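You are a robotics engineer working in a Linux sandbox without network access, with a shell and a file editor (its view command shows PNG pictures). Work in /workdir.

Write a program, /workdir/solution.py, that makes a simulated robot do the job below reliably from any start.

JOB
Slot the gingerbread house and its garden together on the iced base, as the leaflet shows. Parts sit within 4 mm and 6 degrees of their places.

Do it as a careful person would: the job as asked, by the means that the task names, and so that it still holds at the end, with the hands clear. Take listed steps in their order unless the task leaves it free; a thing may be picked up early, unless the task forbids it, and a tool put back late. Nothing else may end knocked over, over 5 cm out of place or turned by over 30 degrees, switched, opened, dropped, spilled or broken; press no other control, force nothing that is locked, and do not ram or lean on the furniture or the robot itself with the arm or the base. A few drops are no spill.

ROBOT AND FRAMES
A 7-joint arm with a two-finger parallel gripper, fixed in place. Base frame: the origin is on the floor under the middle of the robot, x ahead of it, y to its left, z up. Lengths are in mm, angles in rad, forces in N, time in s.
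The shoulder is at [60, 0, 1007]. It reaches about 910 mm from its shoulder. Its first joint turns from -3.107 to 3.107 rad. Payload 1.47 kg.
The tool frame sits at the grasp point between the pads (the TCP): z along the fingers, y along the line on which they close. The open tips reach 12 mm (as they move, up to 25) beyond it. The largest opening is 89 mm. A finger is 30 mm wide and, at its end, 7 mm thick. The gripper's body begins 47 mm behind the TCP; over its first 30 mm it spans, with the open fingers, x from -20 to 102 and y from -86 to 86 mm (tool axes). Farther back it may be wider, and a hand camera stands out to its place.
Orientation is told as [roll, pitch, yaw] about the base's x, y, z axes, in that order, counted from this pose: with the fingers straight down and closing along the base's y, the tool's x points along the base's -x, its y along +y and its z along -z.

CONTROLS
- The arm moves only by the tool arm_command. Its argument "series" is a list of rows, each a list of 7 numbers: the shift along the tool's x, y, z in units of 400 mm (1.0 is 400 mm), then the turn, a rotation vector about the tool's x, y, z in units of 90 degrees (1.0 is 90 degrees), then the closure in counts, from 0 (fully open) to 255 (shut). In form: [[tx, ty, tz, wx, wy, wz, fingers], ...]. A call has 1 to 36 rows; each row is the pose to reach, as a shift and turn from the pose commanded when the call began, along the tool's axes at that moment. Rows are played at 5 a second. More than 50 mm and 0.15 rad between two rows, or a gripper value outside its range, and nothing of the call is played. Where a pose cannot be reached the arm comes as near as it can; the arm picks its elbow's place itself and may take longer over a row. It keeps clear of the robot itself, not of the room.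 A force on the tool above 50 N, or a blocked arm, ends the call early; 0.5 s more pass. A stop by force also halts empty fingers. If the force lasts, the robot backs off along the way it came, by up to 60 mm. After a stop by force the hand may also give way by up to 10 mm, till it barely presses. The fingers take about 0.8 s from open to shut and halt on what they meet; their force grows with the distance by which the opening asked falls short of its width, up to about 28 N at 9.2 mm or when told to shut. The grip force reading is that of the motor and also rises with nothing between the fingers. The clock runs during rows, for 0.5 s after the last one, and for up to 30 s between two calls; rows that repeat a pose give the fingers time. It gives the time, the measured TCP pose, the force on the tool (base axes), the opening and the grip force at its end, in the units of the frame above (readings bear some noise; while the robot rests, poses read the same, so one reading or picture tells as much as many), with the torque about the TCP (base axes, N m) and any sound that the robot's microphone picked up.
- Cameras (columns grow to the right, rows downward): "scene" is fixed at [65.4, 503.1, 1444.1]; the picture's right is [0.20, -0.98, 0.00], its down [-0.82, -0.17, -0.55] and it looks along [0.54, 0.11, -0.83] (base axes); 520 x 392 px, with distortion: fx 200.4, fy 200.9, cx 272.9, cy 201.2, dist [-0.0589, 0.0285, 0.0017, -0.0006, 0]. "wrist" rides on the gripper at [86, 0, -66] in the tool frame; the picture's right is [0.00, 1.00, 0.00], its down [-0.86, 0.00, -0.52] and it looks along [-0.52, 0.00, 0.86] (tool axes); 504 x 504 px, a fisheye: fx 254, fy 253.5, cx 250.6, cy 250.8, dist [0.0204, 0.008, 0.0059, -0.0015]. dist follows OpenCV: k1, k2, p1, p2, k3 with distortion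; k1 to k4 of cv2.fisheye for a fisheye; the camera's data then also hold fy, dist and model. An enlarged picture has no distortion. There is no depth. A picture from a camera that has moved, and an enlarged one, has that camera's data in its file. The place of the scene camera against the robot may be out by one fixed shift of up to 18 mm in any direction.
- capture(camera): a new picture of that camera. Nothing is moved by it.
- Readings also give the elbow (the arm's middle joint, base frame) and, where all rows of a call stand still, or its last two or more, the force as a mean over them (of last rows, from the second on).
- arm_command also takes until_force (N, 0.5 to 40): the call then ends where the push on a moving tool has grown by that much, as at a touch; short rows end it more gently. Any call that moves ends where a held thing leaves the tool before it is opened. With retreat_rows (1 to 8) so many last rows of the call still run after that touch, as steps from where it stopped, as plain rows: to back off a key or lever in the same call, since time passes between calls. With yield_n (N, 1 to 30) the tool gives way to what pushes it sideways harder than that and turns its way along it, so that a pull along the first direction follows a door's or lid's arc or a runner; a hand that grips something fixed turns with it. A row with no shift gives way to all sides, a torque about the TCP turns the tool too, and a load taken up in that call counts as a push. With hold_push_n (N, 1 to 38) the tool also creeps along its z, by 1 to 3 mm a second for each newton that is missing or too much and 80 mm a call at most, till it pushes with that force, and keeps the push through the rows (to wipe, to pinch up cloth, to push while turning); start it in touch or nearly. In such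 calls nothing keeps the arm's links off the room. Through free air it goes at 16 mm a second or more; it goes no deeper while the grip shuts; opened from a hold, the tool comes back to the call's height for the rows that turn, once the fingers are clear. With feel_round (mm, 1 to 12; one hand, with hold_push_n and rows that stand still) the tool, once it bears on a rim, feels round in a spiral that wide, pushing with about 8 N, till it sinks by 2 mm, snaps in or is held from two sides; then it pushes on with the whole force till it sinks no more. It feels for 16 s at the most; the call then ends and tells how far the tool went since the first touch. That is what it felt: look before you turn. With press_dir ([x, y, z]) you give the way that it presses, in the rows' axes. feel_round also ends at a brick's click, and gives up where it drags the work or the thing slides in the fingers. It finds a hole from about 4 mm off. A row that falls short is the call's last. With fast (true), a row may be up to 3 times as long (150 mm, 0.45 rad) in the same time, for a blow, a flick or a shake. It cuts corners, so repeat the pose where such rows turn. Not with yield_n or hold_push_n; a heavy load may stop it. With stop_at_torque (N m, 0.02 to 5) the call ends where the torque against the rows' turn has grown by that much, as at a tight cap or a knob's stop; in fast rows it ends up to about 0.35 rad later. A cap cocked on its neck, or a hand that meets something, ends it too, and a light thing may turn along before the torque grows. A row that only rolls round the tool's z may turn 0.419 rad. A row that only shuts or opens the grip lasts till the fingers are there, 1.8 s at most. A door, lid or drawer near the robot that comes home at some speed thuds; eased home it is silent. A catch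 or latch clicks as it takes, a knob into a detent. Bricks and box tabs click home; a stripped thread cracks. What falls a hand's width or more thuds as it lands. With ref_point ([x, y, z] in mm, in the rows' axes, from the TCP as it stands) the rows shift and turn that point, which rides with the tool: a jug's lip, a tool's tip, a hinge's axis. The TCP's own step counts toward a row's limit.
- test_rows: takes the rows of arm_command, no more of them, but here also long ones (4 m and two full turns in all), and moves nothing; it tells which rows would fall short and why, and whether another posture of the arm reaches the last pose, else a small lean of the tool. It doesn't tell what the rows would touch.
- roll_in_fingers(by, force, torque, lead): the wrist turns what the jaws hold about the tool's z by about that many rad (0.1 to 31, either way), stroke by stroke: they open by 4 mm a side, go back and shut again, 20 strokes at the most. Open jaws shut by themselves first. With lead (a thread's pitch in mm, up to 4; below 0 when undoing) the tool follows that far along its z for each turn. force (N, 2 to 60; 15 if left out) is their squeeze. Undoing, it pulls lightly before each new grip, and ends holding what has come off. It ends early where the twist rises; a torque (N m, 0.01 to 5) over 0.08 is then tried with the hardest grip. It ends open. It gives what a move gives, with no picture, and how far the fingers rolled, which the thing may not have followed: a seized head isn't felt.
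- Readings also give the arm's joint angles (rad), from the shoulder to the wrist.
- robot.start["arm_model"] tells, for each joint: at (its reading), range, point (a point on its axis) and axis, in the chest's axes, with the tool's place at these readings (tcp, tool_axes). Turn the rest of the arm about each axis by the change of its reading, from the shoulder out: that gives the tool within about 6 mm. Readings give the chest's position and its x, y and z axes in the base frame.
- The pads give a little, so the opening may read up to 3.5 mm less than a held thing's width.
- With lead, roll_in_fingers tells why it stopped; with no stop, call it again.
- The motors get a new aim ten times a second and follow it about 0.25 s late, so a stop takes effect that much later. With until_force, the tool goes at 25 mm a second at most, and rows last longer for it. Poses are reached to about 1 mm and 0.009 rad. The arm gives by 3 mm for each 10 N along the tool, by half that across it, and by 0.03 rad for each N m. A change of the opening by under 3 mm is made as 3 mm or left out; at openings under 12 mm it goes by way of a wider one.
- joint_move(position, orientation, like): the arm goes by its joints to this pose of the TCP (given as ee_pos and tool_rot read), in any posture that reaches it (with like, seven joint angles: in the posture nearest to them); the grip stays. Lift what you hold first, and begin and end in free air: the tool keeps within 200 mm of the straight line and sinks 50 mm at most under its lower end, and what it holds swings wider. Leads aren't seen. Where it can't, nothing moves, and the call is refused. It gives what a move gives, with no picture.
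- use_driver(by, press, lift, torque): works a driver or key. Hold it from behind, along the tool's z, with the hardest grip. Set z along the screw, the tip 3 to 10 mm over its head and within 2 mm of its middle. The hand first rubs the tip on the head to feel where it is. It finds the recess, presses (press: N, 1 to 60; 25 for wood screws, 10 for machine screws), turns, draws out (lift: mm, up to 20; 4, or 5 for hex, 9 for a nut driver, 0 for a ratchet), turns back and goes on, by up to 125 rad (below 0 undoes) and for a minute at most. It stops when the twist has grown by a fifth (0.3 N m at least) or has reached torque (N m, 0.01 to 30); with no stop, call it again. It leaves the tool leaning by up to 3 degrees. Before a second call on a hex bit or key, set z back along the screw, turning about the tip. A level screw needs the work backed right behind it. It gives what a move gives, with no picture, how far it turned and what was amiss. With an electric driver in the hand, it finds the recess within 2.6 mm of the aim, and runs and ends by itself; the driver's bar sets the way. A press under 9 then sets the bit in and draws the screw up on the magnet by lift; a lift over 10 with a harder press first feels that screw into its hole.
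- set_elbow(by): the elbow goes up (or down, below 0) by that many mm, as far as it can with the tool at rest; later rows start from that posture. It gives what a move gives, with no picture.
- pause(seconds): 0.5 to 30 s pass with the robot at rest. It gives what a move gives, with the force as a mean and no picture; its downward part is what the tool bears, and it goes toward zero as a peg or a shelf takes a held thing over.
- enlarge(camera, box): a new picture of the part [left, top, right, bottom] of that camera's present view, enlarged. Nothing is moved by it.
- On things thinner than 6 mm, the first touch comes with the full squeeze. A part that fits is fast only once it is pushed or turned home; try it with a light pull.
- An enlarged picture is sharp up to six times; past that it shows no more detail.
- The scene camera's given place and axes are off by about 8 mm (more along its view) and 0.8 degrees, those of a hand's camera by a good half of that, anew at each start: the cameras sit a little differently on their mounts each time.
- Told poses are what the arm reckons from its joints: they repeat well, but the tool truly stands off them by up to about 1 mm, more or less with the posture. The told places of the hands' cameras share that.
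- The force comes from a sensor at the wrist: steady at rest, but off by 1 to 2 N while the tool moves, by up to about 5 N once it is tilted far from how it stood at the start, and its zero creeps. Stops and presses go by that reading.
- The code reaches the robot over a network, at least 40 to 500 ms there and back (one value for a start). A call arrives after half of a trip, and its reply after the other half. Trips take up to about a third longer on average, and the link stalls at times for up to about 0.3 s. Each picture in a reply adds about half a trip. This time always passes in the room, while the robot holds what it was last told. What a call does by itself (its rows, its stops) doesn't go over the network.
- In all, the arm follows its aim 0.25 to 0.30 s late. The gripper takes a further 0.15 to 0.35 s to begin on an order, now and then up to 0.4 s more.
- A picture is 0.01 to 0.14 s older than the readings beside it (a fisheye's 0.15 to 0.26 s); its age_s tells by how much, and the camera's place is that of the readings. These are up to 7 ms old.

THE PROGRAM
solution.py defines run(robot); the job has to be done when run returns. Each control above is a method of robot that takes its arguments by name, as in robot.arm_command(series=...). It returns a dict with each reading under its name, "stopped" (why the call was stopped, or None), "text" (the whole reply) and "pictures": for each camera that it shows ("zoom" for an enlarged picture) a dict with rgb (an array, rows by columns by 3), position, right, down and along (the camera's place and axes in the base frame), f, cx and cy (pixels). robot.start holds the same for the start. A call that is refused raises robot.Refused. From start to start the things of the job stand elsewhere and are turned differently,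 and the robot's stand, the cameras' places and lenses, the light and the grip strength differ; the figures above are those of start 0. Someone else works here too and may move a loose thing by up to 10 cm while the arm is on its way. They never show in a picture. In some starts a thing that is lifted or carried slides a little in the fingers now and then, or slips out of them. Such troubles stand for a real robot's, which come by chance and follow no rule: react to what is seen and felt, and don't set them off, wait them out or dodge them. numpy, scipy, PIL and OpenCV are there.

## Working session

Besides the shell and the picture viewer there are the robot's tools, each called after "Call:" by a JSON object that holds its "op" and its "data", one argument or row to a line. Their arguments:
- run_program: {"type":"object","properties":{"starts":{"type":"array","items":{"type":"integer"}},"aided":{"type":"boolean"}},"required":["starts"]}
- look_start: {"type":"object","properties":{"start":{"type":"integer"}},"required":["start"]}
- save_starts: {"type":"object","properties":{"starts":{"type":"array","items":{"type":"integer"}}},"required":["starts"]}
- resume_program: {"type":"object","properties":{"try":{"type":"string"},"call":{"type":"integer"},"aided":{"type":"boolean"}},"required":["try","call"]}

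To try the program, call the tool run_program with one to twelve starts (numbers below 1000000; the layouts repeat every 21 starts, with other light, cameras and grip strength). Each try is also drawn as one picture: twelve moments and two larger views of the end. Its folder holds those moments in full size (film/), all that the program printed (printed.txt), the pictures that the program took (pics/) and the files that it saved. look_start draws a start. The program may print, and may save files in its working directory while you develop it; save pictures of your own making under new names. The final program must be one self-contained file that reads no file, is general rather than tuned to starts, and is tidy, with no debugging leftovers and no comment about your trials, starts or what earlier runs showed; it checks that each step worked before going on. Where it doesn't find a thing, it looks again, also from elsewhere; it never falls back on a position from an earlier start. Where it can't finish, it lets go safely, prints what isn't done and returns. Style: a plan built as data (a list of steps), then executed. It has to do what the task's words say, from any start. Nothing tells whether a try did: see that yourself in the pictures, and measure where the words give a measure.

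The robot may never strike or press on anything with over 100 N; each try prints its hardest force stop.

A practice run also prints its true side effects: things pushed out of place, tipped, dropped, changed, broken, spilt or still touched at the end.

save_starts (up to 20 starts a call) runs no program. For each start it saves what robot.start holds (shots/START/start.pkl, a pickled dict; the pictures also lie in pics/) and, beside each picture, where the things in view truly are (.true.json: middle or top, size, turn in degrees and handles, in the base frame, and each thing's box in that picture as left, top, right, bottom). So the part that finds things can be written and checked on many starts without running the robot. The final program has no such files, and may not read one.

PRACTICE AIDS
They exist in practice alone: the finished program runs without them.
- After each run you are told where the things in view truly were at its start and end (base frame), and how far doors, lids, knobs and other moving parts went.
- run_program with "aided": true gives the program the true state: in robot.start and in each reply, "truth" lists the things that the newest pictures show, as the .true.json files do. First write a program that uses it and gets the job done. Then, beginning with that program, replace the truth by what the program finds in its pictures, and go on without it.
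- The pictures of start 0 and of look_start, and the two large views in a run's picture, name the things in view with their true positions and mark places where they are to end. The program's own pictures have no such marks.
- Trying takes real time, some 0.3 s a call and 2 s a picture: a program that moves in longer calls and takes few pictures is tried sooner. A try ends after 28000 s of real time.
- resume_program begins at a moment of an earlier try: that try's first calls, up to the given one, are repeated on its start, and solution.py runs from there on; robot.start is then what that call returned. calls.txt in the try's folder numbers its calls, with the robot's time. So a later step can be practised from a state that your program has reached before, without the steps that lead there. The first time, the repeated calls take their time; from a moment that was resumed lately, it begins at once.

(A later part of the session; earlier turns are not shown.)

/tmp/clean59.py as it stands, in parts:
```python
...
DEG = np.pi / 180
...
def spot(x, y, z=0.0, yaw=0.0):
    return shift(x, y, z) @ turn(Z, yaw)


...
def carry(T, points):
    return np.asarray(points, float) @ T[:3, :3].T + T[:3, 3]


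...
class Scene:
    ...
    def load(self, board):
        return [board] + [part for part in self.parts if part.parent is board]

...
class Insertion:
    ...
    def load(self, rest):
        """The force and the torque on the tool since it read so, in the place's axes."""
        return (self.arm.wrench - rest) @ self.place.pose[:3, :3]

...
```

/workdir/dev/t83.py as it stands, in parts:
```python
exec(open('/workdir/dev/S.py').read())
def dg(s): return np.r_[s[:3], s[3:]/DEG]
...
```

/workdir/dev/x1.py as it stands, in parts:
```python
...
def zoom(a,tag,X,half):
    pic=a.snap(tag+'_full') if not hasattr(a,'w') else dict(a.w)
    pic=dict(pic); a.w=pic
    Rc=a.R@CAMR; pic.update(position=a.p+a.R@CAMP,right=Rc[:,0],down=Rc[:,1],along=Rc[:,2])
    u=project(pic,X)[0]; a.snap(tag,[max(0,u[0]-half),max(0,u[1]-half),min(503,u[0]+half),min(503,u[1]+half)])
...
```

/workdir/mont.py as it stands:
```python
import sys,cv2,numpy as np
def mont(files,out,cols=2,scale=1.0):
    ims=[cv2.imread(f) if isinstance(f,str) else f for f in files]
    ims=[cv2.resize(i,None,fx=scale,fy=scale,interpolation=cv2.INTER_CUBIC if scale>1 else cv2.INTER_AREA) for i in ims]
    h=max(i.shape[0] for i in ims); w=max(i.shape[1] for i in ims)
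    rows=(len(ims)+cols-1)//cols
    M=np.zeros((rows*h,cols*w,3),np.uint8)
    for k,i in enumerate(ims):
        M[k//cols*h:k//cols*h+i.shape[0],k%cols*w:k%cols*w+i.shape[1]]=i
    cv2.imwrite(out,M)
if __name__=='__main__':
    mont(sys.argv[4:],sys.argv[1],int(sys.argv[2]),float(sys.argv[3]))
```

Call:
{"op": "run_program", "data": {
  "starts": [182,183,184,185,186,187,188,189,190,191]
}}

```text
start 182: the program ran to its end; ended at 1461 s after 692 calls; force stops 0; side effects: none; picture: runs/059_start182/film.png
truly, at the start (base frame, mm): iced house base middle [430.0, 83.0, 750.0], turned -97.0 degrees; gingerbread side wall middle [465.0, 490.0, 780.0], turned -79.0 degrees; gingerbread gable middle [524.0, 502.0, 803.0], turned -79.0 degrees; dark tree half middle [400.0, 513.0, 782.0], turned -79.0 degrees; light tree half middle [424.0, 381.0, 787.0], turned -79.0 degrees; gingerbread fence middle [347.0, 468.0, 767.0], turned -79.0 degrees; gingerbread roof panel middle [483.0, -172.0, 772.0], turned -90.0 degrees; candy cane middle [370.0, -150.0, 782.0], turned -90.0 degrees; gingerbread side wall middle [489.0, 361.0, 780.0], turned -79.0 degrees; gingerbread gable middle [548.0, 372.0, 803.0], turned -79.0 degrees; dark tree half middle [412.0, 448.0, 782.0], turned -79.0 degrees; light tree half middle [437.0, 316.0, 787.0], turned -79.0 degrees; gingerbread fence middle [371.0, 338.0, 767.0], turned -79.0 degrees; gingerbread roof panel middle [482.0, -300.0, 772.0], turned -90.0 degrees; candy cane middle [370.0, -210.0, 782.0], turned -90.0 degrees; chocolate door middle [305.0, 393.0, 773.0], turned -79.0 degrees
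truly, at the end (base frame, mm): iced house base middle [430.0, 83.0, 750.0], turned -97.0 degrees; gingerbread side wall middle [464.0, 34.0, 783.0], turned -7.0 degrees; gingerbread gable middle [430.0, 83.0, 806.0], turned 83.0 degrees; dark tree half middle [383.0, -14.0, 785.0], turned 83.0 degrees; light tree half middle [408.0, 189.0, 790.0], turned 173.0 degrees; gingerbread fence middle [328.0, 18.0, 770.0], turned 83.0 degrees; gingerbread roof panel middle [476.0, 121.0, 840.0], turned 83.0 degrees; candy cane middle [379.0, 135.0, 784.0], turned 83.0 degrees; gingerbread side wall middle [476.0, 123.0, 783.0], turned 173.0 degrees; gingerbread gable middle [510.0, 73.0, 806.0], turned 83.0 degrees; dark tree half middle [409.0, 189.0, 785.0], turned -97.0 degrees; light tree half middle [382.0, -13.0, 790.0], turned 173.0 degrees; gingerbread fence middle [347.0, 173.0, 770.0], turned -97.0 degrees; gingerbread roof panel middle [465.0, 35.0, 840.0], turned 83.0 degrees; candy cane middle [367.0, 46.0, 784.0], turned -97.0 degrees; chocolate door middle [419.0, 85.0, 776.0], turned -97.0 degrees
The house and its garden are built.

start 183: the program ran to its end; ended at 1436 s after 696 calls; force stops 0; side effects: none; picture: runs/059_start183/film.png
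truly, at the start (base frame, mm): iced house base middle [494.0, 374.0, 750.0], turned -46.0 degrees; gingerbread side wall middle [307.0, 728.0, 780.0], turned -62.0 degrees; gingerbread gable middle [361.0, 756.0, 803.0], turned -62.0 degrees; dark tree half middle [239.0, 730.0, 782.0], turned -62.0 degrees; light tree half middle [301.0, 612.0, 787.0], turned -62.0 degrees; gingerbread fence middle [201.0, 672.0, 767.0], turned -62.0 degrees; gingerbread roof panel middle [679.0, 227.0, 772.0], turned -43.0 degrees; candy cane middle [586.0, 159.0, 782.0], turned -43.0 degrees; gingerbread side wall middle [369.0, 611.0, 780.0], turned -62.0 degrees; gingerbread gable middle [422.0, 639.0, 803.0], turned -62.0 degrees; dark tree half middle [269.0, 672.0, 782.0], turned -62.0 degrees; light tree half middle [332.0, 553.0, 787.0], turned -62.0 degrees; gingerbread fence middle [263.0, 556.0, 767.0], turned -62.0 degrees; gingerbread roof panel middle [773.0, 140.0, 772.0], turned -43.0 degrees; candy cane middle [630.0, 119.0, 782.0], turned -43.0 degrees; chocolate door middle [183.0, 588.0, 773.0], turned -62.0 degrees
truly, at the end (base frame, mm): iced house base middle [494.0, 374.0, 750.0], turned -46.0 degrees; gingerbread side wall middle [554.0, 369.0, 783.0], turned -136.0 degrees; gingerbread gable middle [495.0, 374.0, 806.0], turned -46.0 degrees; dark tree half middle [541.0, 276.0, 785.0], turned -46.0 degrees; light tree half middle [398.0, 423.0, 790.0], turned 44.0 degrees; gingerbread fence middle [481.0, 252.0, 770.0], turned -46.0 degrees; gingerbread roof panel middle [493.0, 433.0, 840.0], turned -46.0 degrees; candy cane middle [421.0, 366.0, 784.0], turned 134.0 degrees; gingerbread side wall middle [491.0, 434.0, 783.0], turned -135.0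 degrees; gingerbread gable middle [551.0, 429.0, 806.0], turned -46.0 degrees; dark tree half middle [398.0, 423.0, 785.0], turned -46.0 degrees; light tree half middle [541.0, 277.0, 790.0], turned 44.0 degrees; gingerbread fence middle [373.0, 365.0, 770.0], turned 134.0 degrees; gingerbread roof panel middle [554.0, 371.0, 840.0], turned -46.0 degrees; candy cane middle [484.0, 301.0, 784.0], turned -46.0 degrees; chocolate door middle [485.0, 366.0, 776.0], turned -46.0 degrees
The house and its garden are built.

start 184: the program ran to its end; ended at 1158 s after 629 calls; force stops 0; side effects: none; picture: runs/059_start184/film.png
truly, at the start (base frame, mm): iced house base middle [395.0, 398.0, 750.0], turned -132.0 degrees; gingerbread side wall middle [204.0, 715.0, 780.0], turned -60.0 degrees; gingerbread gable middle [256.0, 745.0, 803.0], turned -60.0 degrees; dark tree half middle [135.0, 714.0, 782.0], turned -60.0 degrees; light tree half middle [203.0, 598.0, 787.0], turned -60.0 degrees; gingerbread fence middle [101.0, 654.0, 767.0], turned -60.0 degrees; gingerbread roof panel middle [626.0, 290.0, 772.0], turned -49.0 degrees; candy cane middle [527.0, 233.0, 782.0], turned -49.0 degrees; gingerbread side wall middle [271.0, 601.0, 780.0], turned -60.0 degrees; gingerbread gable middle [323.0, 631.0, 803.0], turned -60.0 degrees; dark tree half middle [169.0, 657.0, 782.0], turned -60.0 degrees; light tree half middle [236.0, 541.0, 787.0], turned -60.0 degrees; gingerbread fence middle [167.0, 540.0, 767.0], turned -60.0 degrees; gingerbread roof panel middle [710.0, 193.0, 772.0], turned -49.0 degrees; candy cane middle [566.0, 188.0, 782.0], turned -49.0 degrees; chocolate door middle [87.0, 569.0, 773.0], turned -60.0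 degrees
truly, at the end (base frame, mm): iced house base middle [395.0, 398.0, 750.0], turned -132.0 degrees; gingerbread side wall middle [395.0, 338.0, 783.0], turned -42.0 degrees; gingerbread gable middle [396.0, 398.0, 806.0], turned 49.0 degrees; dark tree half middle [301.0, 345.0, 785.0], turned 48.0 degrees; light tree half middle [438.0, 497.0, 790.0], turned -42.0 degrees; gingerbread fence middle [273.0, 403.0, 770.0], turned -132.0 degrees; gingerbread roof panel middle [453.0, 405.0, 840.0], turned -131.0 degrees; candy cane middle [382.0, 471.0, 784.0], turned 47.0 degrees; gingerbread side wall middle [455.0, 405.0, 783.0], turned 138.0 degrees; gingerbread gable middle [455.0, 346.0, 806.0], turned -132.0 degrees; dark tree half middle [437.0, 497.0, 785.0], turned -132.0 degrees; light tree half middle [302.0, 346.0, 790.0], turned -42.0 degrees; gingerbread fence middle [378.0, 520.0, 770.0], turned -132.0 degrees; gingerbread roof panel middle [397.0, 339.0, 840.0], turned 49.0 degrees; candy cane middle [321.0, 404.0, 784.0], turned -132.0 degrees; chocolate door middle [386.0, 406.0, 776.0], turned -132.0 degrees
The house and its garden are built.

start 185: the program ran to its end; ended at 1339 s after 785 calls; force stops 0; side effects: none; picture: runs/059_start185/film.png
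truly, at the start (base frame, mm): iced house base middle [495.0, 311.0, 750.0], turned -47.0 degrees; gingerbread side wall middle [234.0, 647.0, 780.0], turned -35.0 degrees; gingerbread gable middle [268.0, 697.0, 803.0], turned -35.0 degrees; dark tree half middle [172.0, 618.0, 782.0], turned -35.0 degrees; light tree half middle [282.0, 541.0, 787.0], turned -35.0 degrees; gingerbread fence middle [166.0, 549.0, 767.0], turned -35.0 degrees; gingerbread roof panel middle [713.0, 118.0, 772.0], turned -48.0 degrees; candy cane middle [615.0, 58.0, 782.0], turned -48.0 degrees; gingerbread side wall middle [342.0, 572.0, 780.0], turned -35.0 degrees; gingerbread gable middle [377.0, 621.0, 803.0], turned -35.0 degrees; dark tree half middle [226.0, 580.0, 782.0], turned -35.0 degrees; light tree half middle [336.0, 503.0, 787.0], turned -35.0 degrees; gingerbread fence middle [274.0, 474.0, 767.0], turned -35.0 degrees; gingerbread roof panel middle [800.0, 23.0, 772.0], turned -48.0 degrees; candy cane middle [656.0, 14.0, 782.0], turned -48.0 degrees; chocolate door middle [188.0, 466.0, 773.0], turned -35.0 degrees
truly, at the end (base frame, mm): iced house base middle [495.0, 311.0, 750.0], turned -47.0 degrees; gingerbread side wall middle [555.0, 305.0, 783.0], turned -137.0 degrees; gingerbread gable middle [495.0, 311.0, 806.0], turned -47.0 degrees; dark tree half middle [539.0, 213.0, 785.0], turned 133.0 degrees; light tree half middle [400.0, 363.0, 790.0], turned 43.0 degrees; gingerbread fence middle [478.0, 191.0, 770.0], turned -47.0 degrees; gingerbread roof panel middle [495.0, 371.0, 840.0], turned -47.0 degrees; candy cane middle [422.0, 305.0, 784.0], turned 133.0 degrees; gingerbread side wall middle [494.0, 371.0, 783.0], turned -137.0 degrees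; gingerbread gable middle [554.0, 366.0, 806.0], turned -47.0 degrees; dark tree half middle [400.0, 363.0, 785.0], turned -48.0 degrees; light tree half middle [538.0, 213.0, 790.0], turned 43.0 degrees; gingerbread fence middle [373.0, 305.0, 770.0], turned -47.0 degrees; gingerbread roof panel middle [553.0, 306.0, 840.0], turned -47.0 degrees; candy cane middle [483.0, 239.0, 784.0], turned -47.0 degrees; chocolate door middle [486.0, 303.0, 776.0], turned -47.0 degrees
The house and its garden are built.

start 186: the program ran to its end; ended at 1286 s after 690 calls; force stops 0; side effects: none; picture: runs/059_start186/film.png
truly, at the start (base frame, mm): iced house base middle [537.0, 75.0, 750.0], turned -95.0 degrees; gingerbread side wall middle [647.0, 480.0, 780.0], turned -90.0 degrees; gingerbread gable middle [707.0, 480.0, 803.0], turned -90.0 degrees; dark tree half middle [587.0, 514.0, 782.0], turned -90.0 degrees; light tree half middle [587.0, 380.0, 787.0], turned -90.0 degrees; gingerbread fence middle [527.0, 479.0, 767.0], turned -90.0 degrees; gingerbread roof panel middle [577.0, -162.0, 772.0], turned -89.0 degrees; candy cane middle [464.0, -142.0, 782.0], turned -89.0 degrees; gingerbread side wall middle [648.0, 348.0, 780.0], turned -90.0 degrees; gingerbread gable middle [708.0, 348.0, 803.0], turned -90.0 degrees; dark tree half middle [587.0, 448.0, 782.0], turned -90.0 degrees; light tree half middle [588.0, 314.0, 787.0], turned -90.0 degrees; gingerbread fence middle [528.0, 347.0, 767.0], turned -90.0 degrees; gingerbread roof panel middle [579.0, -290.0, 772.0], turned -89.0 degrees; candy cane middle [465.0, -202.0, 782.0], turned -89.0 degrees; chocolate door middle [472.0, 413.0, 773.0], turned -90.0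 degrees
truly, at the end (base frame, mm): iced house base middle [537.0, 75.0, 750.0], turned -95.0 degrees; gingerbread side wall middle [573.0, 27.0, 783.0], turned -5.0 degrees; gingerbread gable middle [538.0, 76.0, 806.0], turned 84.0 degrees; dark tree half middle [493.0, -24.0, 785.0], turned -95.0 degrees; light tree half middle [513.0, 179.0, 790.0], turned -5.0 degrees; gingerbread fence middle [437.0, 6.0, 770.0], turned 85.0 degrees; gingerbread roof panel middle [582.0, 115.0, 840.0], turned 84.0 degrees; candy cane middle [484.0, 125.0, 784.0], turned 85.0 degrees; gingerbread side wall middle [581.0, 116.0, 783.0], turned -6.0 degrees; gingerbread gable middle [617.0, 68.0, 806.0], turned 85.0 degrees; dark tree half middle [512.0, 180.0, 785.0], turned -95.0 degrees; light tree half middle [494.0, -23.0, 790.0], turned -5.0 degrees; gingerbread fence middle [451.0, 161.0, 770.0], turned 84.0 degrees; gingerbread roof panel middle [573.0, 28.0, 840.0], turned 84.0 degrees; candy cane middle [476.0, 36.0, 784.0], turned -95.0 degrees; chocolate door middle [526.0, 76.0, 776.0], turned 85.0 degrees
The house and its garden are built.

start 187: the program ran to its end; ended at 1503 s after 786 calls; force stops 0; side effects: none; picture: runs/059_start187/film.png
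truly, at the start (base frame, mm): iced house base middle [390.0, 406.0, 750.0], turned -48.0 degrees; gingerbread side wall middle [128.0, 699.0, 780.0], turned -36.0 degrees; gingerbread gable middle [164.0, 747.0, 803.0], turned -36.0 degrees; dark tree half middle [65.0, 671.0, 782.0], turned -36.0 degrees; light tree half middle [173.0, 591.0, 787.0], turned -36.0 degrees; gingerbread fence middle [57.0, 602.0, 767.0], turned -36.0 degrees; gingerbread roof panel middle [584.0, 252.0, 772.0], turned -42.0 degrees; candy cane middle [492.0, 183.0, 782.0], turned -42.0 degrees; gingerbread side wall middle [234.0, 621.0, 780.0], turned -36.0 degrees; gingerbread gable middle [270.0, 669.0, 803.0], turned -36.0 degrees; dark tree half middle [118.0, 632.0, 782.0], turned -36.0 degrees; light tree half middle [226.0, 552.0, 787.0], turned -36.0 degrees; gingerbread fence middle [163.0, 524.0, 767.0], turned -36.0 degrees; gingerbread roof panel middle [679.0, 167.0, 772.0], turned -42.0 degrees; candy cane middle [537.0, 143.0, 782.0], turned -42.0 degrees; chocolate door middle [78.0, 519.0, 773.0], turned -36.0 degrees
truly, at the end (base frame, mm): iced house base middle [389.0, 406.0, 750.0], turned -48.0 degrees; gingerbread side wall middle [449.0, 400.0, 783.0], turned 42.0 degrees; gingerbread gable middle [389.0, 406.0, 806.0], turned 132.0 degrees; dark tree half middle [431.0, 307.0, 785.0], turned 132.0 degrees; light tree half middle [295.0, 458.0, 790.0], turned 42.0 degrees; gingerbread fence middle [372.0, 286.0, 770.0], turned -48.0 degrees; gingerbread roof panel middle [390.0, 465.0, 840.0], turned 132.0 degrees; candy cane middle [315.0, 400.0, 784.0], turned 132.0 degrees; gingerbread side wall middle [389.0, 466.0, 783.0], turned 42.0 degrees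; gingerbread gable middle [449.0, 460.0, 806.0], turned 132.0 degrees; dark tree half middle [295.0, 459.0, 785.0], turned -48.0 degrees; light tree half middle [432.0, 307.0, 790.0], turned 42.0 degrees; gingerbread fence middle [268.0, 401.0, 770.0], turned 132.0 degrees; gingerbread roof panel middle [448.0, 401.0, 840.0], turned -48.0 degrees; candy cane middle [377.0, 334.0, 784.0], turned -48.0 degrees; chocolate door middle [380.0, 397.0, 776.0], turned 132.0 degrees
The house and its garden are built.

start 188: the program ran to its end; ended at 1233 s after 667 calls; force stops 0; side effects: none; picture: runs/059_start188/film.png
truly, at the start (base frame, mm): iced house base middle [434.0, 448.0, 750.0], turned -44.0 degrees; gingerbread side wall middle [149.0, 753.0, 780.0], turned -31.0 degrees; gingerbread gable middle [179.0, 804.0, 803.0], turned -31.0 degrees; dark tree half middle [89.0, 718.0, 782.0], turned -31.0 degrees; light tree half middle [204.0, 650.0, 787.0], turned -31.0 degrees; gingerbread fence middle [87.0, 649.0, 767.0], turned -31.0 degrees; gingerbread roof panel middle [603.0, 282.0, 772.0], turned -40.0 degrees; candy cane middle [513.0, 209.0, 782.0], turned -40.0 degrees; gingerbread side wall middle [262.0, 685.0, 780.0], turned -31.0 degrees; gingerbread gable middle [293.0, 737.0, 803.0], turned -31.0 degrees; dark tree half middle [146.0, 685.0, 782.0], turned -31.0 degrees; light tree half middle [261.0, 616.0, 787.0], turned -31.0 degrees; gingerbread fence middle [201.0, 582.0, 767.0], turned -31.0 degrees; gingerbread roof panel middle [701.0, 199.0, 772.0], turned -40.0 degrees; candy cane middle [559.0, 171.0, 782.0], turned -40.0 degrees; chocolate door middle [116.0, 568.0, 773.0], turned -31.0 degrees
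truly, at the end (base frame, mm): iced house base middle [434.0, 448.0, 750.0], turned -44.0 degrees; gingerbread side wall middle [494.0, 446.0, 783.0], turned -134.0 degrees; gingerbread gable middle [434.0, 449.0, 806.0], turned -44.0 degrees; dark tree half middle [483.0, 352.0, 785.0], turned -43.0 degrees; light tree half middle [336.0, 495.0, 790.0], turned 46.0 degrees; gingerbread fence middle [424.0, 326.0, 770.0], turned -44.0 degrees; gingerbread roof panel middle [430.0, 508.0, 840.0], turned -44.0 degrees; candy cane middle [361.0, 438.0, 784.0], turned 136.0 degrees; gingerbread side wall middle [429.0, 508.0, 783.0], turned -134.0 degrees; gingerbread gable middle [489.0, 507.0, 806.0], turned -44.0 degrees; dark tree half middle [335.0, 494.0, 785.0], turned -44.0 degrees; light tree half middle [483.0, 353.0, 790.0], turned 46.0 degrees; gingerbread fence middle [313.0, 435.0, 770.0], turned 136.0 degrees; gingerbread roof panel middle [493.0, 448.0, 840.0], turned -44.0 degrees; candy cane middle [425.0, 375.0, 784.0], turned -44.0 degrees; chocolate door middle [426.0, 439.0, 776.0], turned 136.0 degrees
The house and its garden are built.

start 189: the program ran to its end; ended at 1367 s after 757 calls; force stops 0; side effects: none; picture: runs/059_start189/film.png
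truly, at the start (base frame, mm): iced house base middle [436.0, 403.0, 750.0], turned -50.0 degrees; gingerbread side wall middle [181.0, 676.0, 780.0], turned -47.0 degrees; gingerbread gable middle [225.0, 717.0, 803.0], turned -47.0 degrees; dark tree half middle [114.0, 660.0, 782.0], turned -47.0 degrees; light tree half middle [205.0, 562.0, 787.0], turned -47.0 degrees; gingerbread fence middle [93.0, 595.0, 767.0], turned -47.0 degrees; gingerbread roof panel middle [646.0, 259.0, 772.0], turned -46.0 degrees; candy cane middle [550.0, 196.0, 782.0], turned -46.0 degrees; gingerbread side wall middle [271.0, 580.0, 780.0], turned -47.0 degrees; gingerbread gable middle [314.0, 621.0, 803.0], turned -47.0 degrees; dark tree half middle [159.0, 612.0, 782.0], turned -47.0 degrees; light tree half middle [250.0, 514.0, 787.0], turned -47.0 degrees; gingerbread fence middle [183.0, 498.0, 767.0], turned -47.0 degrees; gingerbread roof panel middle [736.0, 167.0, 772.0], turned -46.0 degrees; candy cane middle [592.0, 153.0, 782.0], turned -46.0 degrees; chocolate door middle [97.0, 509.0, 773.0], turned -47.0 degrees
truly, at the end (base frame, mm): iced house base middle [436.0, 403.0, 750.0], turned -50.0 degrees; gingerbread side wall middle [495.0, 394.0, 783.0], turned -141.0 degrees; gingerbread gable middle [436.0, 403.0, 806.0], turned 130.0 degrees; dark tree half middle [474.0, 302.0, 785.0], turned 130.0 degrees; light tree half middle [345.0, 459.0, 790.0], turned 40.0 degrees; gingerbread fence middle [414.0, 283.0, 770.0], turned -50.0 degrees; gingerbread roof panel middle [439.0, 462.0, 840.0], turned 130.0 degrees; candy cane middle [362.0, 400.0, 784.0], turned 130.0 degrees; gingerbread side wall middle [438.0, 464.0, 783.0], turned 40.0 degrees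; gingerbread gable middle [498.0, 454.0, 806.0], turned 130.0 degrees; dark tree half middle [344.0, 459.0, 785.0], turned -50.0 degrees; light tree half middle [475.0, 302.0, 790.0], turned 40.0 degrees; gingerbread fence middle [314.0, 403.0, 770.0], turned 129.0 degrees; gingerbread roof panel middle [495.0, 396.0, 840.0], turned -50.0 degrees; candy cane middle [421.0, 332.0, 784.0], turned -50.0 degrees; chocolate door middle [427.0, 396.0, 776.0], turned 130.0 degrees
The house and its garden are built.

start 190: the program ran to its end; ended at 1381 s after 723 calls; force stops 0; side effects: none; picture: runs/059_start190/film.png
truly, at the start (base frame, mm): iced house base middle [456.0, 467.0, 750.0], turned -39.0 degrees; gingerbread side wall middle [180.0, 752.0, 780.0], turned -38.0 degrees; gingerbread gable middle [216.0, 800.0, 803.0], turned -38.0 degrees; dark tree half middle [116.0, 725.0, 782.0], turned -38.0 degrees; light tree half middle [222.0, 644.0, 787.0], turned -38.0 degrees; gingerbread fence middle [107.0, 657.0, 767.0], turned -38.0 degrees; gingerbread roof panel middle [639.0, 290.0, 772.0], turned -43.0 degrees; candy cane middle [546.0, 221.0, 782.0], turned -43.0 degrees; gingerbread side wall middle [284.0, 672.0, 780.0], turned -38.0 degrees; gingerbread gable middle [321.0, 719.0, 803.0], turned -38.0 degrees; dark tree half middle [169.0, 685.0, 782.0], turned -38.0 degrees; light tree half middle [275.0, 603.0, 787.0], turned -38.0 degrees; gingerbread fence middle [211.0, 576.0, 767.0], turned -38.0 degrees; gingerbread roof panel middle [733.0, 203.0, 772.0], turned -43.0 degrees; candy cane middle [590.0, 181.0, 782.0], turned -43.0 degrees; chocolate door middle [125.0, 573.0, 773.0], turned -38.0 degrees
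truly, at the end (base frame, mm): iced house base middle [456.0, 467.0, 750.0], turned -39.0 degrees; gingerbread side wall middle [517.0, 469.0, 783.0], turned -129.0 degrees; gingerbread gable middle [456.0, 467.0, 806.0], turned -39.0 degrees; dark tree half middle [513.0, 375.0, 785.0], turned -39.0 degrees; light tree half middle [355.0, 504.0, 790.0], turned 51.0 degrees; gingerbread fence middle [457.0, 345.0, 770.0], turned -39.0 degrees; gingerbread roof panel middle [449.0, 526.0, 840.0], turned -40.0 degrees; candy cane middle [385.0, 451.0, 784.0], turned 141.0 degrees; gingerbread side wall middle [447.0, 526.0, 783.0], turned -129.0 degrees; gingerbread gable middle [507.0, 528.0, 806.0], turned 140.0 degrees; dark tree half middle [355.0, 505.0, 785.0], turned -39.0 degrees; light tree half middle [513.0, 375.0, 790.0], turned 51.0 degrees; gingerbread fence middle [337.0, 444.0, 770.0], turned 140.0 degrees; gingerbread roof panel middle [515.0, 470.0, 840.0], turned -40.0 degrees; candy cane middle [455.0, 394.0, 784.0], turned -40.0 degrees; chocolate door middle [448.0, 458.0, 776.0], turned -40.0 degrees
The house and its garden are built.

start 191: the program ran to its end; ended at 2368 s after 1319 calls; force stops 0; side effects: none; picture: runs/059_start191/film.png
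truly, at the start (base frame, mm): iced house base middle [410.0, 432.0, 750.0], turned 137.0 degrees; gingerbread side wall middle [157.0, 773.0, 780.0], turned -48.0 degrees; gingerbread gable middle [202.0, 814.0, 803.0], turned -48.0 degrees; dark tree half middle [90.0, 758.0, 782.0], turned -48.0 degrees; light tree half middle [180.0, 659.0, 787.0], turned -48.0 degrees; gingerbread fence middle [68.0, 693.0, 767.0], turned -48.0 degrees; gingerbread roof panel middle [605.0, 274.0, 772.0], turned -45.0 degrees; candy cane middle [510.0, 209.0, 782.0], turned -45.0 degrees; gingerbread side wall middle [246.0, 675.0, 780.0], turned -48.0 degrees; gingerbread gable middle [290.0, 716.0, 803.0], turned -48.0 degrees; dark tree half middle [134.0, 709.0, 782.0], turned -48.0 degrees; light tree half middle [224.0, 610.0, 787.0], turned -48.0 degrees; gingerbread fence middle [157.0, 595.0, 767.0], turned -48.0 degrees; gingerbread roof panel middle [696.0, 184.0, 772.0], turned -45.0 degrees; candy cane middle [552.0, 167.0, 782.0], turned -45.0 degrees; chocolate door middle [72.0, 607.0, 773.0], turned -48.0 degrees
truly, at the end (base frame, mm): iced house base middle [411.0, 432.0, 750.0], turned 137.0 degrees; gingerbread side wall middle [351.0, 434.0, 783.0], turned 47.0 degrees; gingerbread gable middle [410.0, 433.0, 806.0], turned -43.0 degrees; dark tree half middle [360.0, 528.0, 785.0], turned 137.0 degrees; light tree half middle [510.0, 389.0, 790.0], turned -133.0 degrees; gingerbread fence middle [418.0, 554.0, 770.0], turned 137.0 degrees; gingerbread roof panel middle [416.0, 374.0, 840.0], turned 137.0 degrees; candy cane middle [484.0, 445.0, 784.0], turned -43.0 degrees; gingerbread side wall middle [416.0, 373.0, 783.0], turned 47.0 degrees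; gingerbread gable middle [356.0, 374.0, 806.0], turned 137.0 degrees; dark tree half middle [509.0, 389.0, 785.0], turned 137.0 degrees; light tree half middle [360.0, 528.0, 790.0], turned 47.0 degrees; gingerbread fence middle [533.0, 448.0, 770.0], turned -43.0 degrees; gingerbread roof panel middle [351.0, 433.0, 840.0], turned 137.0 degrees; candy cane middle [417.0, 505.0, 784.0], turned 137.0 degrees; chocolate door middle [419.0, 441.0, 776.0], turned 138.0 degrees
The house and its garden are built.
```

```bash
cd /workdir; cmp solution.py /tmp/clean59.py && echo same; ls runs/059_start191; ls runs/059_start191/film; cat runs/059_start191/printed.txt; for s in 182 183 184 185 186 187 188 189 190 191; do echo $s $(grep -c -i "left the tool" runs/059_start$s/calls.txt); done; head -5 runs/059_start191/calls.txt | cut -c1-200; ls dev | head -100 | tr '\n' ' '
```

```text
same
calls.txt
film
film.png
pics
printed.txt
solution.py
00_0s.png
01_65s.png
02_152s.png
03_221s.png
04_343s.png
05_546s.png
06_844s.png
07_1096s.png
08_1352s.png
09_1579s.png
10_1944s.png
11_2368s.png
The house and its garden are built.
182 0
183 0
184 0
185 0
186 0
187 0
188 0
189 0
190 0
191 0
1 2.0 s arm_command
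2 9.0 s arm_command
3 9.2 s capture
4 11.9 s joint_move
5 12.1 s capture
S.py T.py _state.py b38.py b39.py b41.py b44.py b45.py ba0.py bias.py chain.py chains.py check.py drops.py dropstats.py ed.py fits.py hooks.py kin.py lay.py lib0.py log.sh mem.py mkresume.py pics.py probes.py rec.py roofstats.py sec.sh sheet.py story.sh t1.py t10.py t11.py t12.py t13.py t14.py t15.py t16.py t17.py t18.py t19.py t2.py t20.py t21.py t22.py t23.py t24.py t25.py t3.py t30.py t31.py t32.py t33.py t34.py t4.py t40.py t42.py t43.py t44.py t45.py t46.py t47.py t48.py t49.py t5.py t50.py t51.py t52.py t53.py t54.py t55.py t56.py t57.py t58.py t59.py t6.py t60.py t61.py t62.py t63.py t64.py t65.py t66.py t7.py t70.py t71.py t72.py t73.py t8.py t80.py t82.py t83.py t9.py true_canes.pkl unused.py util.py which.py x1.py x10.py 
```

View /workdir/runs/059_start191/film.png

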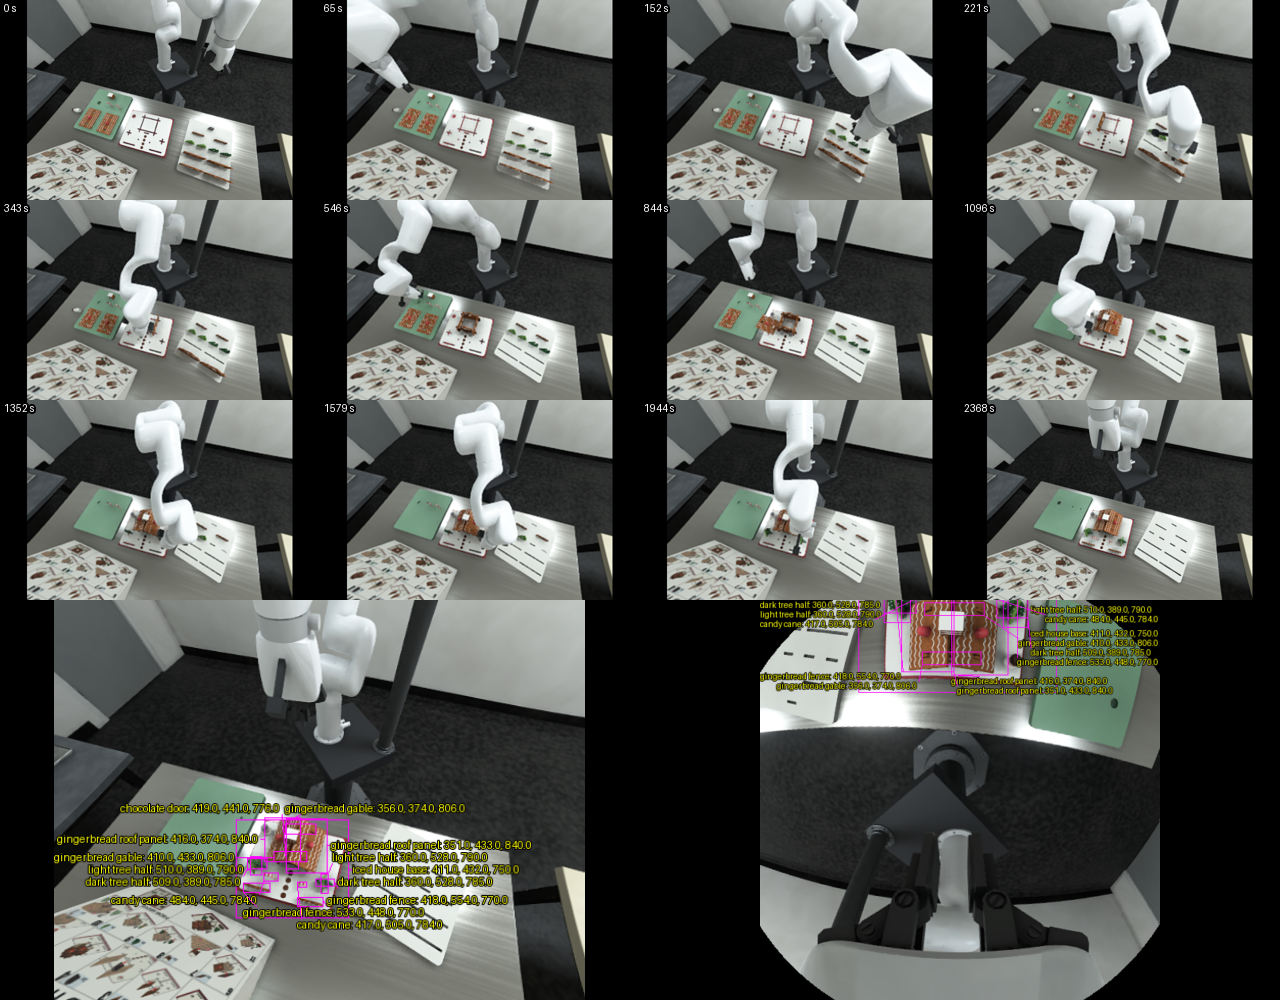

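```bash
cd /workdir; cat > dev/v59.py <<'EOF'
import numpy as np
order='base wall gable dark light fence roof cane wall gable dark light fence roof cane door'.split()
D={182:"430 83 750 -97;464 34 783 -7;430 83 806 83;383 -14 785 83;408 189 790 173;328 18 770 83;476 121 840 83;379 135 784 83;476 123 783 173;510 73 806 83;409 189 785 -97;382 -13 790 173;347 173 770 -97;465 35 840 83;367 46 784 -97;419 85 776 -97",
183:"494 374 750 -46;554 369 783 -136;495 374 806 -46;541 276 785 -46;398 423 790 44;481 252 770 -46;493 433 840 -46;421 366 784 134;491 434 783 -135;551 429 806 -46;398 423 785 -46;541 277 790 44;373 365 770 134;554 371 840 -46;484 301 784 -46;485 366 776 -46",
184:"395 398 750 -132;395 338 783 -42;396 398 806 49;301 345 785 48;438 497 790 -42;273 403 770 -132;453 405 840 -131;382 471 784 47;455 405 783 138;455 346 806 -132;437 497 785 -132;302 346 790 -42;378 520 770 -132;397 339 840 49;321 404 784 -132;386 406 776 -132",
185:"495 311 750 -47;555 305 783 -137;495 311 806 -47;539 213 785 133;400 363 790 43;478 191 770 -47;495 371 840 -47;422 305 784 133;494 371 783 -137;554 366 806 -47;400 363 785 -48;538 213 790 43;373 305 770 -47;553 306 840 -47;483 239 784 -47;486 303 776 -47",
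186:"537 75 750 -95;573 27 783 -5;538 76 806 84;493 -24 785 -95;513 179 790 -5;437 6 770 85;582 115 840 84;484 125 784 85;581 116 783 -6;617 68 806 85;512 180 785 -95;494 -23 790 -5;451 161 770 84;573 28 840 84;476 36 784 -95;526 76 776 85",
187:"389 406 750 -48;449 400 783 42;389 406 806 132;431 307 785 132;295 458 790 42;372 286 770 -48;390 465 840 132;315 400 784 132;389 466 783 42;449 460 806 132;295 459 785 -48;432 307 790 42;268 401 770 132;448 401 840 -48;377 334 784 -48;380 397 776 132",
188:"434 448 750 -44;494 446 783 -134;434 449 806 -44;483 352 785 -43;336 495 790 46;424 326 770 -44;430 508 840 -44;361 438 784 136;429 508 783 -134;489 507 806 -44;335 494 785 -44;483 353 790 46;313 435 770 136;493 448 840 -44;425 375 784 -44;426 439 776 136",
189:"436 403 750 -50;495 394 783 -141;436 403 806 130;474 302 785 130;345 459 790 40;414 283 770 -50;439 462 840 130;362 400 784 130;438 464 783 40;498 454 806 130;344 459 785 -50;475 302 790 40;314 403 770 129;495 396 840 -50;421 332 784 -50;427 396 776 130",
190:"456 467 750 -39;517 469 783 -129;456 467 806 -39;513 375 785 -39;355 504 790 51;457 345 770 -39;449 526 840 -40;385 451 784 141;447 526 783 -129;507 528 806 140;355 505 785 -39;513 375 790 51;337 444 770 140;515 470 840 -40;455 394 784 -40;448 458 776 -40",
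191:"411 432 750 137;351 434 783 47;410 433 806 -43;360 528 785 137;510 389 790 -133;418 554 770 137;416 374 840 137;484 445 784 -43;416 373 783 47;356 374 806 137;509 389 785 137;360 528 790 47;533 448 770 -43;351 433 840 137;417 505 784 137;419 441 776 138"}
P=dict(wall=([(45,40),(-45,40)],783,90),gable=([(0,0),(0,80)],806,0),dark=([(102,-35),(-102,-35)],785,0),light=([(102,-35),(-102,-35)],790,90),fence=([(78,-94),(-78,-94)],770,0),roof=([(43.5,40),(-43.5,40)],840,0),cane=([(43,-58),(-43,-58)],784,0),door=([(0,-12)],776,0))
for s,t in D.items():
    R=np.array([r.split() for r in t.split(';')],float); a=np.radians(R[0,3]); M=np.array([[np.cos(a),np.sin(a)],[-np.sin(a),np.cos(a)]]); out=[]; used=set(); canes=[]
    for k,r in zip(order[1:],R[1:]):
        p=M@(r[:2]-R[0,:2]); pl,z,yaw=P[k]; d=[np.linalg.norm(np.r_[p-q,r[2]-z]) for q in pl]; used.add((k,int(np.argmin(d))))
        out.append((round(min(d),1),abs((r[3]-R[0,3]-yaw+90)%180-90),k))
        if k=='cane': canes.append(p.round(1).tolist())
    print(s,'places filled',len(used),'worst mm',max(out),'worst deg',max(o[1] for o in out),'canes',canes)
EOF
python3 dev/v59.py; cat dev/sheet.py; for s in 182 183 184 185 186 187 188 189 190 191; do echo $s $(ls runs/059_start$s/pics/*.png | wc -l) joint_moves $(grep -c joint_move runs/059_start$s/calls.txt); done
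```

```text
182 places filled 15 worst mm (np.float64(2.6), np.float64(0.0), 'cane') worst deg 0.0 canes [[-45.4, -57.0], [44.4, -58.0]]
183 places filled 15 worst mm (np.float64(2.6), np.float64(0.0), 'cane') worst deg 1.0 canes [[-45.0, -58.1], [45.6, -57.9]]
184 places filled 15 worst mm (np.float64(2.6), np.float64(1.0), 'cane') worst deg 1.0 canes [[-45.6, -58.5], [45.1, -59.0]]
185 places filled 15 worst mm (np.float64(2.5), np.float64(0.0), 'cane') worst deg 1.0 canes [[-45.4, -57.5], [44.5, -57.9]]
186 places filled 15 worst mm (np.float64(2.3), np.float64(0.0), 'cane') worst deg 1.0 canes [[-45.2, -57.2], [44.2, -57.4]]
187 places filled 15 worst mm (np.float64(2.6), np.float64(0.0), 'cane') worst deg 0.0 canes [[-45.1, -59.0], [45.5, -57.1]]
188 places filled 15 worst mm (np.float64(2.6), np.float64(0.0), 'cane') worst deg 1.0 canes [[-45.6, -57.9], [44.2, -58.8]]
189 places filled 15 worst mm (np.float64(2.4), np.float64(0.0), 'cane') worst deg 1.0 canes [[-45.3, -58.6], [44.7, -57.1]]
190 places filled 15 worst mm (np.float64(2.3), np.float64(1.0), 'cane') worst deg 1.0 canes [[-45.1, -57.1], [45.2, -57.4]]
191 places filled 15 worst mm (np.float64(2.5), np.float64(0.0), 'cane') worst deg 1.0 canes [[-44.5, -59.3], [45.4, -57.5]]
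"""sheet.py run t0 t1 [max] [size]: pictures of a run without logs"""
import sys,glob,os,cv2,numpy as np
run,t0,t1=sys.argv[1],float(sys.argv[2]),float(sys.argv[3]); n=int(sys.argv[4]) if len(sys.argv)>4 else 20; s=int(sys.argv[5]) if len(sys.argv)>5 else 300
T={int(l.split()[0]):float(l.split()[1]) for l in open(f'/workdir/runs/{run}/calls.txt')}
F=sorted((int(os.path.basename(f).split('_')[0]),f) for f in glob.glob(f'/workdir/runs/{run}/pics/*.png'))
F=[(k,f) for k,f in F if t0<=T.get(k,0)<=t1]; print(len(F),'pictures')
if len(F)>n: F=[F[int(i)] for i in np.linspace(0,len(F)-1,n)]
ims=[]
for k,f in F:
    im=cv2.resize(cv2.imread(f),(s,s),interpolation=cv2.INTER_AREA); cv2.putText(im,'%d %.0fs'%(k,T.get(k,0)),(4,16),0,0.55,(0,255,255),2); ims.append(im)
c=1500//s
while len(ims)%c: ims.append(ims[0]*0)
cv2.imwrite(sys.argv[6] if len(sys.argv)>6 else '/workdir/v/a.png',np.vstack([np.hstack(ims[k:k+c]) for k in range(0,len(ims),c)]))
182 178 joint_moves 11
183 186 joint_moves 3
184 176 joint_moves 3
185 185 joint_moves 3
186 171 joint_moves 3
187 196 joint_moves 3
188 186 joint_moves 3
189 192 joint_moves 3
190 192 joint_moves 3
191 264 joint_moves 3
```

```bash
cd /workdir; cat > dev/v59b.py <<'EOF'
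exec(open('/workdir/dev/S.py').read())
src=open('/workdir/dev/v59.py').read(); D=eval(src[src.index('D={')+2:src.index('\nP=dict')])
rows={'snow':[],'chim':[]}
for s,t in D.items():
    x,y,z,a=map(float,t.split(';')[0].split()); B=spot(x,y,761,a*DEG)
    F=sorted(glob.glob(f'/workdir/runs/059_start{s}/pics/*zoom.json'),key=lambda f:int(os.path.basename(f).split('_')[0]))[-45:]
    for key,p in (('snow',(-112,70,20)),('chim',(0,40,117))):
        P=carry(B,np.array(p,float)); c=[]
        for f in F:
            d=json.load(open(f)); v=P-np.array(d['position']); q=np.array([v@np.array(d[k]) for k in ('right','down','along')])
            im=cv2.imread(f[:-5]+'.png'); u=q[:2]/q[2]*d['f']+(d['cx'],d['cy']); off=np.linalg.norm(u-np.array(im.shape[1::-1])/2)/d['f']*q[2]
            if q[2]>0 and off<14: c.append((f,im))
        for f,im in (c[-2:]+[(None,np.zeros((9,9,3),np.uint8))]*2)[:2]:
            im=cv2.resize(im,(300,300),interpolation=cv2.INTER_AREA); cv2.putText(im,'%d %s'%(s,f and os.path.basename(f).split('_')[0]),(4,18),0,0.6,(0,255,255),2); rows[key].append(im)
for key,ims in rows.items():
    ims=ims[0::2]+ims[1::2]
    cv2.imwrite(f'/workdir/v/{key}.png',np.vstack([np.hstack(ims[k:k+5]) for k in range(0,20,5)]))
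EOF
python3 dev/v59b.py
```

```text
(no output)
```

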